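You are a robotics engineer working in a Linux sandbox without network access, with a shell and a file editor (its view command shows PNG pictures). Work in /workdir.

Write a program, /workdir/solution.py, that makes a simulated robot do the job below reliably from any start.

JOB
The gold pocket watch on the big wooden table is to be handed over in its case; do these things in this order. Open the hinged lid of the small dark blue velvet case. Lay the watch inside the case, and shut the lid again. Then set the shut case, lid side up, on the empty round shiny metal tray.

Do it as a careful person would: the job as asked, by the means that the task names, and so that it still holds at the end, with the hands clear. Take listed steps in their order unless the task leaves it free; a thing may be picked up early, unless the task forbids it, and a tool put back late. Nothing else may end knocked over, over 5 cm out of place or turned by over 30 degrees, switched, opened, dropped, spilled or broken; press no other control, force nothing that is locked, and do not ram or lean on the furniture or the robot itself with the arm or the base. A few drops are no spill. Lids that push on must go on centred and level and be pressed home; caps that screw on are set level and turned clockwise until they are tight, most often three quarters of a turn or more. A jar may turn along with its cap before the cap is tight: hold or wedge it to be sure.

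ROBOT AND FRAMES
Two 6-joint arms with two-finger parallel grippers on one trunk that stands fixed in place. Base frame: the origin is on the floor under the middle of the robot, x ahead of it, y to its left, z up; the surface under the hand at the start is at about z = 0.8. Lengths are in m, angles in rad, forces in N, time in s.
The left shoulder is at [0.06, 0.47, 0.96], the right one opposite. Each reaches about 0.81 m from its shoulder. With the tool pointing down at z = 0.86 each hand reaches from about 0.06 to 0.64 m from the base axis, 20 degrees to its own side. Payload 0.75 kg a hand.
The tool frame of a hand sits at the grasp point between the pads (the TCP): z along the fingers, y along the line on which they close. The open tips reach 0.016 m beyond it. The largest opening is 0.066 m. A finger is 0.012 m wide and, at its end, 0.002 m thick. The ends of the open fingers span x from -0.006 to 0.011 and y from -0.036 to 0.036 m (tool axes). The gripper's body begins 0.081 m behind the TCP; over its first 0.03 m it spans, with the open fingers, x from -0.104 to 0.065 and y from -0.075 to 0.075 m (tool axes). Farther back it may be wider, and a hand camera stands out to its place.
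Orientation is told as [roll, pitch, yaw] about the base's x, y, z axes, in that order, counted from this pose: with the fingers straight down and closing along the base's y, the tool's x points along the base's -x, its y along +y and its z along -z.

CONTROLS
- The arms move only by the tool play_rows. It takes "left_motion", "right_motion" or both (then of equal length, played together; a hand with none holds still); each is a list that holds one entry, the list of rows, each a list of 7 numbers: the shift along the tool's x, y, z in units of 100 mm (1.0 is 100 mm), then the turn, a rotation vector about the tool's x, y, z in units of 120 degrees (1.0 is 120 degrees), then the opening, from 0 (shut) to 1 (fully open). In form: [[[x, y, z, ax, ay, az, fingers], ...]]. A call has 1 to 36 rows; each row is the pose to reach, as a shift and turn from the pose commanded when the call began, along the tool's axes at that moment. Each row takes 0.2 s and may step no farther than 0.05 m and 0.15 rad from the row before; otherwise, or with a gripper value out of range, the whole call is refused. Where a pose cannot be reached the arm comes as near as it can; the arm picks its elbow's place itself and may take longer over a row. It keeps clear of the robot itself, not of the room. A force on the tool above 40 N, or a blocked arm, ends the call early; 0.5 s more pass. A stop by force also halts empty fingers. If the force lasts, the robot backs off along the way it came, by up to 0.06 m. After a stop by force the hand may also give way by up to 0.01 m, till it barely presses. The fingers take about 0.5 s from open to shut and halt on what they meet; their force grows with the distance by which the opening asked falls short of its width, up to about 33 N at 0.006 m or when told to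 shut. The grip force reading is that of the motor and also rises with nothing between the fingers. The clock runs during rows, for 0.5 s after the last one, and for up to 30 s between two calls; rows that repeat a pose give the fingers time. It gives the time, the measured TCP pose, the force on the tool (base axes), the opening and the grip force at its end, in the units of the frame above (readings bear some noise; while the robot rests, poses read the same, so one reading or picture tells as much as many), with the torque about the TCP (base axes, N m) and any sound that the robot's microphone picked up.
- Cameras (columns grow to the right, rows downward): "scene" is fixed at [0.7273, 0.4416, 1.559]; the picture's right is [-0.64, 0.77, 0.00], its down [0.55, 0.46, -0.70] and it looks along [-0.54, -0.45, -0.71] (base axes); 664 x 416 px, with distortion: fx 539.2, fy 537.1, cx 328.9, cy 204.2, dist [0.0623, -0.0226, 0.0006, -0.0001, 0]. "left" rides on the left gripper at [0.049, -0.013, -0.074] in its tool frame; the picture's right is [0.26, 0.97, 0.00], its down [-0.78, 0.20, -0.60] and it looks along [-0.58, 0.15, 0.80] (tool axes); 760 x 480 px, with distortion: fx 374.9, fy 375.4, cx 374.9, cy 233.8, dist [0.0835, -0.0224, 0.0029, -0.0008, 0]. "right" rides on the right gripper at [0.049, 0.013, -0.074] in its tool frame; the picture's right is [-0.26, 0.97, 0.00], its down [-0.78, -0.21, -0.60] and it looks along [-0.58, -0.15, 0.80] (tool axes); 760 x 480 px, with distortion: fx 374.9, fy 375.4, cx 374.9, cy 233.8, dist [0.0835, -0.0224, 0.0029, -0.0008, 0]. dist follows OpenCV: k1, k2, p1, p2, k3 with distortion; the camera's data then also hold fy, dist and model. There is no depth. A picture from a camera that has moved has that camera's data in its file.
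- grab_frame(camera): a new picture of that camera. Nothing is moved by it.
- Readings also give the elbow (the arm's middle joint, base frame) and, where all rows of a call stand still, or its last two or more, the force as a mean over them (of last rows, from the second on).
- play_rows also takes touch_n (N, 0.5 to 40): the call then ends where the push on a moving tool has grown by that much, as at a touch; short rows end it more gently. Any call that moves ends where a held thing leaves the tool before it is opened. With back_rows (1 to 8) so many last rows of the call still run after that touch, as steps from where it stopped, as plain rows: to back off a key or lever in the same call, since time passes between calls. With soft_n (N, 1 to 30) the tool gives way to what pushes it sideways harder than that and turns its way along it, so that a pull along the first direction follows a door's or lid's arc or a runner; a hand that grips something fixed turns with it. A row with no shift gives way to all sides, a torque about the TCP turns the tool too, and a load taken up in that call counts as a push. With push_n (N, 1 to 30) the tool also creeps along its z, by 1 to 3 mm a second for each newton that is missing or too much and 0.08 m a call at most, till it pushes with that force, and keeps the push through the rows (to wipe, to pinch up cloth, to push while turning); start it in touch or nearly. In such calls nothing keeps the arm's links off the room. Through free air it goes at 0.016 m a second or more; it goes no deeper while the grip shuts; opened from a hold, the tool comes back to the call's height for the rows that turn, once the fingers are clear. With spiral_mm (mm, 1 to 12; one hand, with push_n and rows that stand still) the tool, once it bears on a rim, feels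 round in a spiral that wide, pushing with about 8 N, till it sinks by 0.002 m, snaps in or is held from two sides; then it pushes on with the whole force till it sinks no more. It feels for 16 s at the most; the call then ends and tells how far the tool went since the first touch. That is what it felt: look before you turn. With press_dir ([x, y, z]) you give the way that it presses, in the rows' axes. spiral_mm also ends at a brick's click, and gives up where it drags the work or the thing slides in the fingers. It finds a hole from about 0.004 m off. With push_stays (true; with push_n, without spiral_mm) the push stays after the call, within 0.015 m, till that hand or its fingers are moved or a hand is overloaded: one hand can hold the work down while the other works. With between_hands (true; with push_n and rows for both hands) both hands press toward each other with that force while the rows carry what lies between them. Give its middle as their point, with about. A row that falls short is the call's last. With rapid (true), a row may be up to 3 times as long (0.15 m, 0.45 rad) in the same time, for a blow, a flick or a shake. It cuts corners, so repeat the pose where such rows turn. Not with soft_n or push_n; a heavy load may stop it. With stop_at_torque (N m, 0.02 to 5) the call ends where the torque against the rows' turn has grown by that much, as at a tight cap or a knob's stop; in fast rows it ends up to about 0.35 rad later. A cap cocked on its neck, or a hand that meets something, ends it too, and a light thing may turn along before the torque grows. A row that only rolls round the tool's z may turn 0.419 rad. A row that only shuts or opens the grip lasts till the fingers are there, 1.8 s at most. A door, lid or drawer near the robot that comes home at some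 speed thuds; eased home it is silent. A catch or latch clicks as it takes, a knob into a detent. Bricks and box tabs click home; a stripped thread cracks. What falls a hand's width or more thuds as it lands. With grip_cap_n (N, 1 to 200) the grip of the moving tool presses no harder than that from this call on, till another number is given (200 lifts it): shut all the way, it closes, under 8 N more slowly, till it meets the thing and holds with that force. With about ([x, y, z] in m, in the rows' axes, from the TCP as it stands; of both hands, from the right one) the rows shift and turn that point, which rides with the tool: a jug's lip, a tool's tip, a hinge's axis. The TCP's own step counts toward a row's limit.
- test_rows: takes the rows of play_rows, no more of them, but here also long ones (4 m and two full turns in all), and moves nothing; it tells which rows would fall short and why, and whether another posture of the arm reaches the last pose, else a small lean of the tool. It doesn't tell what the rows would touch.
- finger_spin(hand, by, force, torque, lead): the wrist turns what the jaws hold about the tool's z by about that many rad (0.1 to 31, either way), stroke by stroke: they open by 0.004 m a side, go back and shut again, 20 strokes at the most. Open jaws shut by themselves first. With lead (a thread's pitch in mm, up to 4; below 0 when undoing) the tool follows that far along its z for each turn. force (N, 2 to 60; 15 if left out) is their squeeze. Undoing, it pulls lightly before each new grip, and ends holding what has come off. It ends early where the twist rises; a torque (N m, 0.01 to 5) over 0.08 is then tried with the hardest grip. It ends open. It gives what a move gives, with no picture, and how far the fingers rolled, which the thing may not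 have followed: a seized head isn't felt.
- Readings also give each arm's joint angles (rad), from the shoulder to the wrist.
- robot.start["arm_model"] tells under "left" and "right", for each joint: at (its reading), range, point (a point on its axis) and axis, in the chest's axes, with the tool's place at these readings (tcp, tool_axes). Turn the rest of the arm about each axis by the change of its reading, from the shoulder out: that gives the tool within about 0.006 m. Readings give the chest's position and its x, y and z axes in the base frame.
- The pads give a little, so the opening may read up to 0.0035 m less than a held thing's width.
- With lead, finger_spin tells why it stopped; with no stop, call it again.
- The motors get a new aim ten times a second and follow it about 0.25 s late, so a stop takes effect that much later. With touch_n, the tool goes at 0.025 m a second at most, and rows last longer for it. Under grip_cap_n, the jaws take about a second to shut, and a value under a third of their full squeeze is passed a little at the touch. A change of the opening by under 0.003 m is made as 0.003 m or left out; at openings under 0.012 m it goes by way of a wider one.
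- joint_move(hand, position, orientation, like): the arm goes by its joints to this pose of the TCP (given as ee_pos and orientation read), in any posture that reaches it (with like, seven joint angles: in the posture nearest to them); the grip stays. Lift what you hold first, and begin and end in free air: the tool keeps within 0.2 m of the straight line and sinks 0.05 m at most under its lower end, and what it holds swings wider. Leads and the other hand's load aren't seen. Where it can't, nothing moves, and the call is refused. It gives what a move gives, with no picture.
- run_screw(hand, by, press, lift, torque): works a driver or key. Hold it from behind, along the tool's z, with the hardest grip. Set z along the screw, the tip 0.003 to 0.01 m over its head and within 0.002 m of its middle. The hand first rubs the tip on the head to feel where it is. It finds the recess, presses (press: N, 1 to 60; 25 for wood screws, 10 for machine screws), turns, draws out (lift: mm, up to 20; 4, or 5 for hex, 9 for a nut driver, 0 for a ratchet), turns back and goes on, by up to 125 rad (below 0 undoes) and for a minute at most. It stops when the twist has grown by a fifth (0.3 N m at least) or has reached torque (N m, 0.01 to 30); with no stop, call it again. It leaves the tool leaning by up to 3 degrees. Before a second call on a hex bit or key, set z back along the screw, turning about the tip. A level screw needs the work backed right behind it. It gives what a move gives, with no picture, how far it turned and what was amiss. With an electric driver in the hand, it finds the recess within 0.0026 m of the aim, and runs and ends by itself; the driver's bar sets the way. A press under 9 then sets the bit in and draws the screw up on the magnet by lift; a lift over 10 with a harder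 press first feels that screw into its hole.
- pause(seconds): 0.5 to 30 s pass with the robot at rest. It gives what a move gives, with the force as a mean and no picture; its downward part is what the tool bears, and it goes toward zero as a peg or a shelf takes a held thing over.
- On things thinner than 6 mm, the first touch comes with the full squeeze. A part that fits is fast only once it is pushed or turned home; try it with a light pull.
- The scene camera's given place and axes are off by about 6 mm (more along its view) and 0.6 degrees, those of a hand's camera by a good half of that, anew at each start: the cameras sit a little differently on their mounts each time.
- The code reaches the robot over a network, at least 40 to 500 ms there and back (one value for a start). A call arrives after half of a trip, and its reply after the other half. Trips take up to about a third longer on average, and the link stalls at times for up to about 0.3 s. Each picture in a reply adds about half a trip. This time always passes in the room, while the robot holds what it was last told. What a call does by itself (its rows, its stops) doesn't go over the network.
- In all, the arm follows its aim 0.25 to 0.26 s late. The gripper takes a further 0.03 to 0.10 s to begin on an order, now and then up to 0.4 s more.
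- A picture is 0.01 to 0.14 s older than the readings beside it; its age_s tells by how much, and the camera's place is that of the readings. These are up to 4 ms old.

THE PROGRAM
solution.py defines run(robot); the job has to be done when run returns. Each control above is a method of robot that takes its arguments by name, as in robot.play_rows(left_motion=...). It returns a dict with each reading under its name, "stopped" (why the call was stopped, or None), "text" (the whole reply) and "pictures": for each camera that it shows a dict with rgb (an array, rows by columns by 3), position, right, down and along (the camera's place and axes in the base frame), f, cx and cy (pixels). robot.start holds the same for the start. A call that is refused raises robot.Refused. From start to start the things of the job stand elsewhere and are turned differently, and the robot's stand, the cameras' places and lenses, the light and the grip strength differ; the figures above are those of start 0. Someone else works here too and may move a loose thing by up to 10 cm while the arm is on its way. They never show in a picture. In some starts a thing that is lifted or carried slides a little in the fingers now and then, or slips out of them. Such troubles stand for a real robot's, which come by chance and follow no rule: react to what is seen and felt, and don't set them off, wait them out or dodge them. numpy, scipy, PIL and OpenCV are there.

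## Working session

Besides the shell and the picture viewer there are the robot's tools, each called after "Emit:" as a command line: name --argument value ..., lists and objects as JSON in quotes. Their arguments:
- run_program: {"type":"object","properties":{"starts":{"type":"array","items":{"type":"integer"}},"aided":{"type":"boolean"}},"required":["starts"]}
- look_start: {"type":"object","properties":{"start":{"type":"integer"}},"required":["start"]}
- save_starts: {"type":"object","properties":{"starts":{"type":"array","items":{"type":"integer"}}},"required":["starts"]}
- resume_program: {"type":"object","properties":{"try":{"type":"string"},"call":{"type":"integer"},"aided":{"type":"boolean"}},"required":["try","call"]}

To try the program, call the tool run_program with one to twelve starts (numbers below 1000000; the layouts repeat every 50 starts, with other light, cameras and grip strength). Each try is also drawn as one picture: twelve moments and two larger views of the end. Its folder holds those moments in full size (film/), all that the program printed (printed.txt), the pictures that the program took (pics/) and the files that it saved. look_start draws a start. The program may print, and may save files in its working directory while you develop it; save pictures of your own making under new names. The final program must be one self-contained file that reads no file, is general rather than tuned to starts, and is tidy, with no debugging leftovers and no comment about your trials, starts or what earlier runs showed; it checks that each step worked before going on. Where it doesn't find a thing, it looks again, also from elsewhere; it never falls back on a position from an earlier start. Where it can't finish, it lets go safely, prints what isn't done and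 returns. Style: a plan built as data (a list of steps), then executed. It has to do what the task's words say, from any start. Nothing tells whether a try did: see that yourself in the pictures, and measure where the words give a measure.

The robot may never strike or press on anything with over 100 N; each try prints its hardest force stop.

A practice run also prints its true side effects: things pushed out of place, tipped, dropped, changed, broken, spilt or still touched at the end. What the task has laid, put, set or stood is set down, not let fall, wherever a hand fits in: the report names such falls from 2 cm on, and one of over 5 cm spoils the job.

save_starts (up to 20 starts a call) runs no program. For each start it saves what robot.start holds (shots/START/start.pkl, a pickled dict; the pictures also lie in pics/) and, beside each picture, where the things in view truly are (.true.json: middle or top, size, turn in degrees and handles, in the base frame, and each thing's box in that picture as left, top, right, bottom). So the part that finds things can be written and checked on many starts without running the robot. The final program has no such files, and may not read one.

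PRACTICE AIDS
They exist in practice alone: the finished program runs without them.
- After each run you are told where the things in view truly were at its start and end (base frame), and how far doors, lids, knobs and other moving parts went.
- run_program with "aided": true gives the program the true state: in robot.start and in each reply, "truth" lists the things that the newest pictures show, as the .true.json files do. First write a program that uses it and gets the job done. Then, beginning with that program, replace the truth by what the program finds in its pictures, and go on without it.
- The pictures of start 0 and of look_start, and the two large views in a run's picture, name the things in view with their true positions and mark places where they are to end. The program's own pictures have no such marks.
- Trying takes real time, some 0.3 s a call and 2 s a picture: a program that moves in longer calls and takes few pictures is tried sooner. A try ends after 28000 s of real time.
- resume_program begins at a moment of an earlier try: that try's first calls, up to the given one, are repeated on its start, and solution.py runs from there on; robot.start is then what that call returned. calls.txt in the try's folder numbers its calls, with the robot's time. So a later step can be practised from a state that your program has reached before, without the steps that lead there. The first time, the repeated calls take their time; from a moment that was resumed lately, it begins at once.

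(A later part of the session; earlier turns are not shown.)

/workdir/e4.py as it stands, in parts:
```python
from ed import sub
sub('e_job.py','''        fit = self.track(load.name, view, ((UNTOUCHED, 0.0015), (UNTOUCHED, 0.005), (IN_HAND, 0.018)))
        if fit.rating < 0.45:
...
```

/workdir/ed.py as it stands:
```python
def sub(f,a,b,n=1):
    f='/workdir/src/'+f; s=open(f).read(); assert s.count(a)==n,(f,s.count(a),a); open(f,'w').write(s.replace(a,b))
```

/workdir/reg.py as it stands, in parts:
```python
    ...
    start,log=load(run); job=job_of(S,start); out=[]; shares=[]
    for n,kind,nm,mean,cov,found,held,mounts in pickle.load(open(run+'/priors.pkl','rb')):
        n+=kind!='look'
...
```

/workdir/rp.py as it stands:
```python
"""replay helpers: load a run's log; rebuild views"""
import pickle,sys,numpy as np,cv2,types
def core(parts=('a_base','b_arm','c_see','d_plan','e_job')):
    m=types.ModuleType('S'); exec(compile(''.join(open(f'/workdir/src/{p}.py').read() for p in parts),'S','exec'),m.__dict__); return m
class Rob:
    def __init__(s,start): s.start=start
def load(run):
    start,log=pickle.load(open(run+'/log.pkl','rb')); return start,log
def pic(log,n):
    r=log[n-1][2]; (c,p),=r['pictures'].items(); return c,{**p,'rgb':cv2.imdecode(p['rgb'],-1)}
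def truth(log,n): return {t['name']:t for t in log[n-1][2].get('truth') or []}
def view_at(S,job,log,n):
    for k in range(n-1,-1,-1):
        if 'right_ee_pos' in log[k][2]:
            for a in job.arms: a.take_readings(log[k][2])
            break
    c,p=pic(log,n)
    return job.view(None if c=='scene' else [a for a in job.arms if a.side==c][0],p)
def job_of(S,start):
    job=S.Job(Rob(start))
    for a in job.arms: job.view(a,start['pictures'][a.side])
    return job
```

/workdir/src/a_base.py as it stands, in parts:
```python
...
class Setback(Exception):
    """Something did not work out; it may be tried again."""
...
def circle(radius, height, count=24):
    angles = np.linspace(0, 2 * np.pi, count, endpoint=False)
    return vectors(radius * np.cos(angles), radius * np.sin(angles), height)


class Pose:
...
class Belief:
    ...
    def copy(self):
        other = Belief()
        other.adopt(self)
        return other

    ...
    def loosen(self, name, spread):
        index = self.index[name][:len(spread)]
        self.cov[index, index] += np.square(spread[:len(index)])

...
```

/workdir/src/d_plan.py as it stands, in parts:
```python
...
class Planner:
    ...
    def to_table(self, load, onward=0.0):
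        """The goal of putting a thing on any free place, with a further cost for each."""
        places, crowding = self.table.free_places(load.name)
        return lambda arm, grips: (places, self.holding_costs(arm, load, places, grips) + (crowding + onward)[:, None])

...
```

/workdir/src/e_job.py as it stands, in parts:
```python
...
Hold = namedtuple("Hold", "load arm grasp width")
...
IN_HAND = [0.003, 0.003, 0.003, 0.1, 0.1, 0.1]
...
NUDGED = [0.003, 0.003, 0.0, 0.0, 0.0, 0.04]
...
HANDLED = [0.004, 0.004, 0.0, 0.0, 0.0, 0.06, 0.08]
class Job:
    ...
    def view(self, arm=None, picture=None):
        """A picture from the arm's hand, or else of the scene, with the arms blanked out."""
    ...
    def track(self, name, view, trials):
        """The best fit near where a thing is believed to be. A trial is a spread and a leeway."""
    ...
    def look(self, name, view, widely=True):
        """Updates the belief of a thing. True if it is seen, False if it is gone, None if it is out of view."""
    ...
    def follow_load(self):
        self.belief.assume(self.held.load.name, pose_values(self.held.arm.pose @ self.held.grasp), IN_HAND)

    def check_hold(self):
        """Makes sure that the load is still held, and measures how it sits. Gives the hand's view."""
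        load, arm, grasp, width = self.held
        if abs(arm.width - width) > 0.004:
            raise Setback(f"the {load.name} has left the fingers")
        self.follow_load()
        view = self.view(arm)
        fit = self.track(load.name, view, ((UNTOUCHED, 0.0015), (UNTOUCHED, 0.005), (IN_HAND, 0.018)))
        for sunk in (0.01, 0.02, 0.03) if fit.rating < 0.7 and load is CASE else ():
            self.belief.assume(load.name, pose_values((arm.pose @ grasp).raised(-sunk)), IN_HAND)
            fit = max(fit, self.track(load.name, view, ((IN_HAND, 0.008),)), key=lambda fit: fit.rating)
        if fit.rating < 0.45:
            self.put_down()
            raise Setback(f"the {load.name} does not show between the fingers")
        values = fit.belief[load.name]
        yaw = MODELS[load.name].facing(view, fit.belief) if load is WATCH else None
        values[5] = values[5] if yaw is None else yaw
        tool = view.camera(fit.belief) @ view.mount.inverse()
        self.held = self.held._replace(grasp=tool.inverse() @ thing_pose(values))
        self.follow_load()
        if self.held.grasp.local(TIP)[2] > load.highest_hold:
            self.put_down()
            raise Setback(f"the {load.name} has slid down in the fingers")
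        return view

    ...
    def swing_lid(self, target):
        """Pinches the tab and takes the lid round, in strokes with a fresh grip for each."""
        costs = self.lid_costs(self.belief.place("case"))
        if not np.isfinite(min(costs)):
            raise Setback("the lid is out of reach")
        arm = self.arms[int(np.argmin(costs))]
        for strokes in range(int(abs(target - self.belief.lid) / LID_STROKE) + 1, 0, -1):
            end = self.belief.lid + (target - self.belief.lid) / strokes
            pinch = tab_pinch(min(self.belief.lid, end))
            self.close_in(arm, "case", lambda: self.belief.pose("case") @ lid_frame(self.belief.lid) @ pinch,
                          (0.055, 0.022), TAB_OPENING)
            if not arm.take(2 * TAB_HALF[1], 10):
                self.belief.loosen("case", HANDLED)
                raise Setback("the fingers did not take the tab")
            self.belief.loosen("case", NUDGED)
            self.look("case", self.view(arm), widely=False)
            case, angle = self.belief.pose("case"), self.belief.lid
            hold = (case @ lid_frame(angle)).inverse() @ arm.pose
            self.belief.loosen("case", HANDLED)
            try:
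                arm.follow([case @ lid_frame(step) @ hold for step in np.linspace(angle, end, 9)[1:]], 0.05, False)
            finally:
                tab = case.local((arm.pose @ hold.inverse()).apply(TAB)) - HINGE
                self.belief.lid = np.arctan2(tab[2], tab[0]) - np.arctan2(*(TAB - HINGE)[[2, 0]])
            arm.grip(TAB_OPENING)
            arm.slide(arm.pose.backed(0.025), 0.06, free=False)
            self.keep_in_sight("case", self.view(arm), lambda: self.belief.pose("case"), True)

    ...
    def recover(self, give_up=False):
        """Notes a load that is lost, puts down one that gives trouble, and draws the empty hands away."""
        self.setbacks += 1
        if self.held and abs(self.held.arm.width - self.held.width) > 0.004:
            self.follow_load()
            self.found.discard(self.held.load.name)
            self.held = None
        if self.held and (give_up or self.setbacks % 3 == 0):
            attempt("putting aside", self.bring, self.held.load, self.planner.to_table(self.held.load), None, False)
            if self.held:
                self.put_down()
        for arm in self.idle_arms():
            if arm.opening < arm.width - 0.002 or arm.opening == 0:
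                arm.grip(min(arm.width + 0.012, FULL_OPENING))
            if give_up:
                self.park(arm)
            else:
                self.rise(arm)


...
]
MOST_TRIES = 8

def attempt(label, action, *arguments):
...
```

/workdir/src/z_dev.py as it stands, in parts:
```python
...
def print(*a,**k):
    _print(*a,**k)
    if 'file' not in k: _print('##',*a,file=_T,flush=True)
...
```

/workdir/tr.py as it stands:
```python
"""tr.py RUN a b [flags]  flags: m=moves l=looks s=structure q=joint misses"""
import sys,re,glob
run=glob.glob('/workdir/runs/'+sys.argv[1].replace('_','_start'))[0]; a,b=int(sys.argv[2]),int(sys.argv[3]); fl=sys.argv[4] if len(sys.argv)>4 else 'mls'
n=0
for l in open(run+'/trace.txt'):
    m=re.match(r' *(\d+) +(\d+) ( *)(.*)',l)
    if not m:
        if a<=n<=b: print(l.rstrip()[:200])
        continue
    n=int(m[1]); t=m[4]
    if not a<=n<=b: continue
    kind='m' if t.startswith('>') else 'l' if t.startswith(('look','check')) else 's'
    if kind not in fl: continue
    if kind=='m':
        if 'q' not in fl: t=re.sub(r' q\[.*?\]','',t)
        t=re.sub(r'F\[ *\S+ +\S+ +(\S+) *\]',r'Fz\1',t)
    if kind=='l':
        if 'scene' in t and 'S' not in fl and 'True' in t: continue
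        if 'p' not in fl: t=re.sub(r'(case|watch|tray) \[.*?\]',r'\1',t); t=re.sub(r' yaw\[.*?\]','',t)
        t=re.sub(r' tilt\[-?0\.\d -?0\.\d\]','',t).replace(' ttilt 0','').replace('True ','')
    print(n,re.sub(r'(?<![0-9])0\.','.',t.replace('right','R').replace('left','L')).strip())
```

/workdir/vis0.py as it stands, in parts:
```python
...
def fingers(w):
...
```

View /workdir/v/a.png

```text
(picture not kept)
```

```bash
cd /workdir; python3 tr.py 013_15 15 28 lsm | grep -v "> R" | cut -c1-200; python3 tr.py 013_20 34 44 lsm | cut -c1-160;  python3 tr.py 013_23 42 51 lsm | cut -c1-160; cat > f3.py <<'E'
from rp import *
S=core(); ims=[]
for spec in sys.argv[1:]:
    r,call=spec.split(':'); run='runs/'+r.replace('_','_start'); start,log=load(run); job=job_of(S,start)
    for n,kind,nm,mean,cov,found,held,mounts in pickle.load(open(run+'/priors.pkl','rb')):
        n+=kind!='look'
        if n!=int(call) or nm!='case': continue
        for a,m in zip(job.arms,mounts): a.mount=m and S.Pose(*m)
        job.belief.mean=mean.copy(); v=view_at(S,job,log,n); job.belief.mean,job.belief.cov=mean.copy(),cov.copy()
        job.held=held and S.Hold({'case':S.CASE,'watch':S.WATCH}[held[0]],[a for a in job.arms if a.side==held[1]][0],S.Pose(held[2],held[3]),held[4])
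        if held: job.follow_load()
        for tr in (((S.UNTOUCHED,.0015),),((S.IN_HAND if held else S.HANDLED,.008),)):
            f=job.track('case',v,tr); print(spec,f.share,f.seen,f.strain,np.degrees(f.belief['case'][3:]).round(1))
            im=cv2.cvtColor(v.image.astype('u1'),cv2.COLOR_RGB2BGR); im=np.uint8(255*(im/255)**.6)
            for p,g in zip(f.pixels,f.good): cv2.circle(im,tuple(np.int32(p*16)),14,(0,255,0) if g else (0,0,255),-1,cv2.LINE_AA,4)
            ims.append(im[:360])
        break
cv2.imwrite('v/a.png',np.vstack([np.hstack(ims[i:i+2]) for i in range(0,len(ims),2)]))
E
python3 f3.py 013_23:133 013_20:39 013_15:19
```

```text
15 look R .93/.86/.7 case lid[-.0] ERR[-2.9 6.8 .0] [-.8] tlid -.0
16 grip (.0, 28) -> 59.7 f 25.6
17 check R  .94/.83/.2 case lid[-.0] ERR[-2.7 7.2 -.3] [-.8] tlid -.0 grip[-.2 -20.5 5.5][-90.1 12.1] w59.7
17 lift
19 check R  .08/.81/1.4 .09/.82/1.5 .93/.89/4.0 case lid[-.0] ERR[-3.6 7.2 -.5] [-.4] tlid .0 grip[-.2 -19.4 23.4][-90.1 11.9] w59.7
19 move case cost .8 R grip[-.2 -19.4 23.4][-90.1 11.9] to[460.0 -300.0 800.0][280.0] final True (.1s)
19 carry
20 set_down
21 check R  .99/.89/.1 case lid[-.0] ERR[.1 4.4 .1] [-.1] tlid .0 grip[-.2 -19.5 23.4][-90.1 12.0] w59.7
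23 check R  .96/.89/.1 case lid[-.0] ERR[-.8 4.6 -.1] [-.2] tlid .0 grip[-.2 -19.5 23.4][-90.1 12.0] w59.7
25 check R  .98/.89/.1 case lid[-.0] ERR[-1.0 4.7 .5] [-1.0] tlid .0 grip[-.2 -19.5 23.4][-90.1 12.0] w59.7
25 let_go
26 grip (.066,) -> 65.9 f .3
28 look R 1.00/.91/.4 case lid[-.0] ERR[-1.1 4.6 .0] [-1.0] tlid -.0
28 swing_lid
28 close_in R case
28 hover R
34 > R [445.3 -257.2 890.0][-73.3 27.9] miss[-.2 .4 .6] Fz-1.4
35 look R .97/.58/1.3 case lid[48.1] ERR[-6.9 -2.9 -.0] [-.2] tlid 48.6
36 > R [443.0 -247.4 870.3][-73.2 27.8] miss[.6 .2 .3] Fz6.8
37 look R .97/.59/.7 case lid[48.1] ERR[-7.0 -2.8 -.0] [-.3] tlid 48.6
38 grip (.0, 10) -> 15.7 f 9.8
39 look R .44/.58/2.4 .72/.60/1.4 .72/.60/1.2 .72/.60/.9 .72/.60/1.2 case lid[47.9] ERR[-6.6 -3.5 -.0] [-.7] tlid 43.7
40 > R [427.9 -198.2 886.0][-73.2 -20.9] miss[.0 .3 .2] Fz-2.2
41 grip (.034,) -> 33.7 f .1
42 > R [423.9 -188.0 909.0][-73.2 -20.8] miss[-.5 .6 -.3] Fz-8.8
43 look R .96/.71/1.4 case lid[92.1] ERR[-5.9 -3.1 .0] [-.4] tlid 92.7
44 move watch cost 4.0 R grip[1.4 -.0 3.3][180.0 28.0] to[480.0 -80.0 800.0][.0] final False (.3s)
44 pick watch R
44 close_in R watch
44 hover R
42 look R .81/.55/1.3 .80/.55/1.1 .81/.54/.7 case lid[48.5] ERR[3.8 -2.7 -.0] [-1.1] tlid 48.7
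43 > R [346.9 -161.4 869.9][.9 28.4] miss[.3 .2 -.3] Fz5.8
44 look R .89/.56/1.2 case lid[48.3] ERR[3.5 -2.6 -.0] [-1.2] tlid 48.7
45 grip (.0, 10) -> 15.5 f 9.0
46 look R .45/.56/2.2 .69/.56/1.5 .69/.56/1.3 .80/.66/6.5 .67/.60/3.6 case lid[48.0] ERR[3.7 -2.3 -.0] [-1.1] tlid 43.1
47 > R [297.0 -163.3 886.0][.5 -20.3] miss[.7 -.6 .8] Fz-.4
48 grip (.034,) -> 33.7 f .1
49 > R [287.1 -162.4 910.4][.6 -20.4] miss[.2 .6 1.1] Fz-10.3
50 look R .92/.65/1.1 case lid[91.9] ERR[3.7 -2.3 -.0] [-1.4] tlid 92.4
51 look scene None .00/.00/.0 .00/.00/.0 .00/.00/.0 .25/1.00/.3 .62/1.00/2.1 watch ERR[5.1 -2.8 .0] [.4]
51 move watch cost .6 R grip[-.4 -.5 1.7][53.0 8.0] to[333.3 -159.6 806.0][-59.2] final True (.0s)
51 pick watch R
51 close_in R watch
51 hover R
013_23:133 0.44970414201183434 0.7511111111111111 0.12903208062394708 [ 0.  -0.3 -0.1 -0.1]
013_23:133 0.44970414201183434 0.7511111111111111 0.12558195082735524 [ 0.  -0.3 -0.1 -0.1]
013_20:39 0.4046242774566474 0.569078947368421 2.5515729291091 [ -0.   -0.  286.4  47.4]
013_20:39 0.8789808917197452 0.5709090909090909 1.377388779778681 [ -0.   -0.  286.4  43.5]
013_15:19 0.07647058823529412 0.8056872037914692 1.392009170915577 [-3.   4.6 -3.  -0. ]
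013_15:19 0.13368983957219252 0.8862559241706162 2.448709185314534 [-4.6  5.6 -8.2 -0. ]
```

View /workdir/v/a.png

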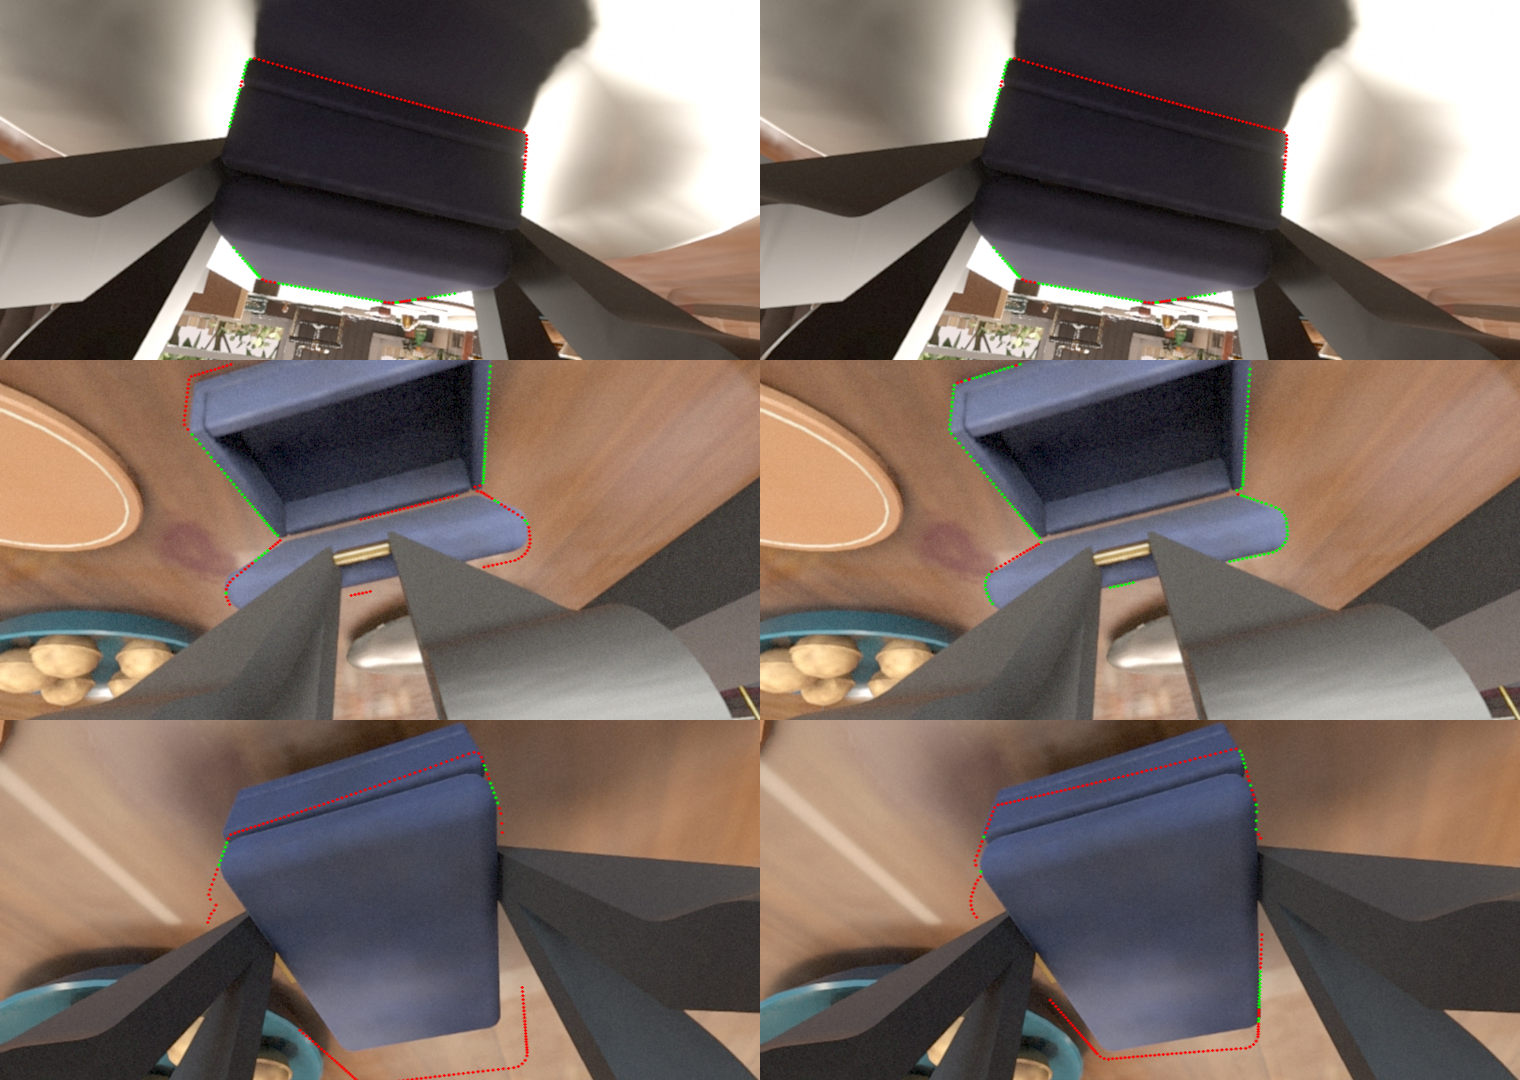

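```bash
cd /workdir; python3 - <<'E'
from ed import sub
sub('e_job.py','''            self.belief.loosen("case", NUDGED)
            self.look("case", self.view(arm), widely=False)''','''            self.belief.loosen("case", HANDLED if self.belief.lid > 0.1 else NUDGED)
            self.look("case", self.view(arm), widely=False)''')
sub('e_job.py','''    def check_hold(self):
        """Makes sure that the load is still held, and measures how it sits. Gives the hand's view."""
        load, arm, grasp, width = self.held
        if abs(arm.width - width) > 0.004:
            raise Setback(f"the {load.name} has left the fingers")
''','''    def still_holds(self):
        """Whether a load is in the fingers. One that has left them will have to be looked for."""
        if self.held and abs(self.held.arm.width - self.held.width) > 0.004:
            self.follow_load()
            self.found.discard(self.held.load.name)
            self.held = None
        return bool(self.held)

    def check_hold(self):
        """Makes sure that the load is still held, and measures how it sits. Gives the hand's view."""
        load, arm, grasp, _ = self.held
        if not self.still_holds():
            raise Setback(f"the {load.name} has left the fingers")
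''')
sub('e_job.py','''            fit = max(fit, self.track(load.name, view, ((IN_HAND, 0.008),)), key=lambda fit: fit.rating)
        if fit.rating < 0.45:
''','''            lower = self.track(load.name, view, ((IN_HAND, 0.008),))
            fit = lower if lower.rating > fit.rating + 0.15 else fit
        if fit.rating < 0.35:
''')
sub('e_job.py','''        if self.held and abs(self.held.arm.width - self.held.width) > 0.004:
            self.follow_load()
            self.found.discard(self.held.load.name)
            self.held = None
        if self.held and (give_up or self.setbacks % 3 == 0):
            attempt("putting aside", self.bring, self.held.load, self.planner.to_table(self.held.load), None, False)
            if self.held:
''','''        if self.still_holds() and (give_up or self.setbacks % 3 == 0):
            attempt("putting aside", self.bring, self.held.load, self.planner.to_table(self.held.load), None, False)
            if self.still_holds():
''')
sub('e_job.py','MOST_TRIES = 8','MOST_TRIES = 12')
E
cat > f4.py <<'E'
"""pinch looks with the lid loosened"""
from rp import *
import glob
S=core(); out=[]
for run in sorted(glob.glob('runs/01[23]_*')):
    start,log=load(run); job=job_of(S,start)
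    for n,kind,nm,mean,cov,found,held,mounts in pickle.load(open(run+'/priors.pkl','rb')):
        if kind!='look' or nm!='case' or held or log[n-2][1].get('grip_cap_n')!=10: continue
        for a,m in zip(job.arms,mounts): a.mount=m and S.Pose(*m)
        job.belief.mean=mean.copy(); v=view_at(S,job,log,n); job.belief.mean,job.belief.cov=mean.copy(),cov.copy()
        job.found.clear(); job.found|=found; l0=job.belief.lid
        if l0<.1: continue
        job.belief.loosen('case',S.HANDLED); r=job.look('case',v,False); t=truth(log,n).get('jewel case lid')
        out.append((np.degrees(l0)-t['now'],np.degrees(job.belief.lid)-t['now'],r))
E_=np.array([o[:2] for o in out]); print(len(out),'before',E_[:,0].min().round(1),E_[:,0].max().round(1),'after',E_[:,1].min().round(1),E_[:,1].max().round(1),E_.std(0).round(2),sum(not o[2] for o in out))
E
python3 f4.py; python3 reg.py '013_start1[56]' | cut -c1-300;  python3 reg.py '013_start23' | cut -c1-300; ./build.sh d_plan.py e_job.py z_dev.py
```

```text
56 before -4.7 5.3 after -3.1 0.6 [2.08 0.73] 0
013_start15 id down in the fingers; 19rc:GONE; id down in the fingers; 21rc:GONE; id down in the fingers; 23rc:GONE; id down in the fingers; 25rc:GONE; id down in the fingers; 157lc:GONE; id down in the fingers; 159lc:GONE
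013_start16 id down in the fingers; 136lc:GONE; id down in the fingers; 137lc:GONE; id down in the fingers; 138lc:GONE
221 21.13438057899475
013_start23 46rc:e4 y1 t0 l5
99 10.796203851699829
```

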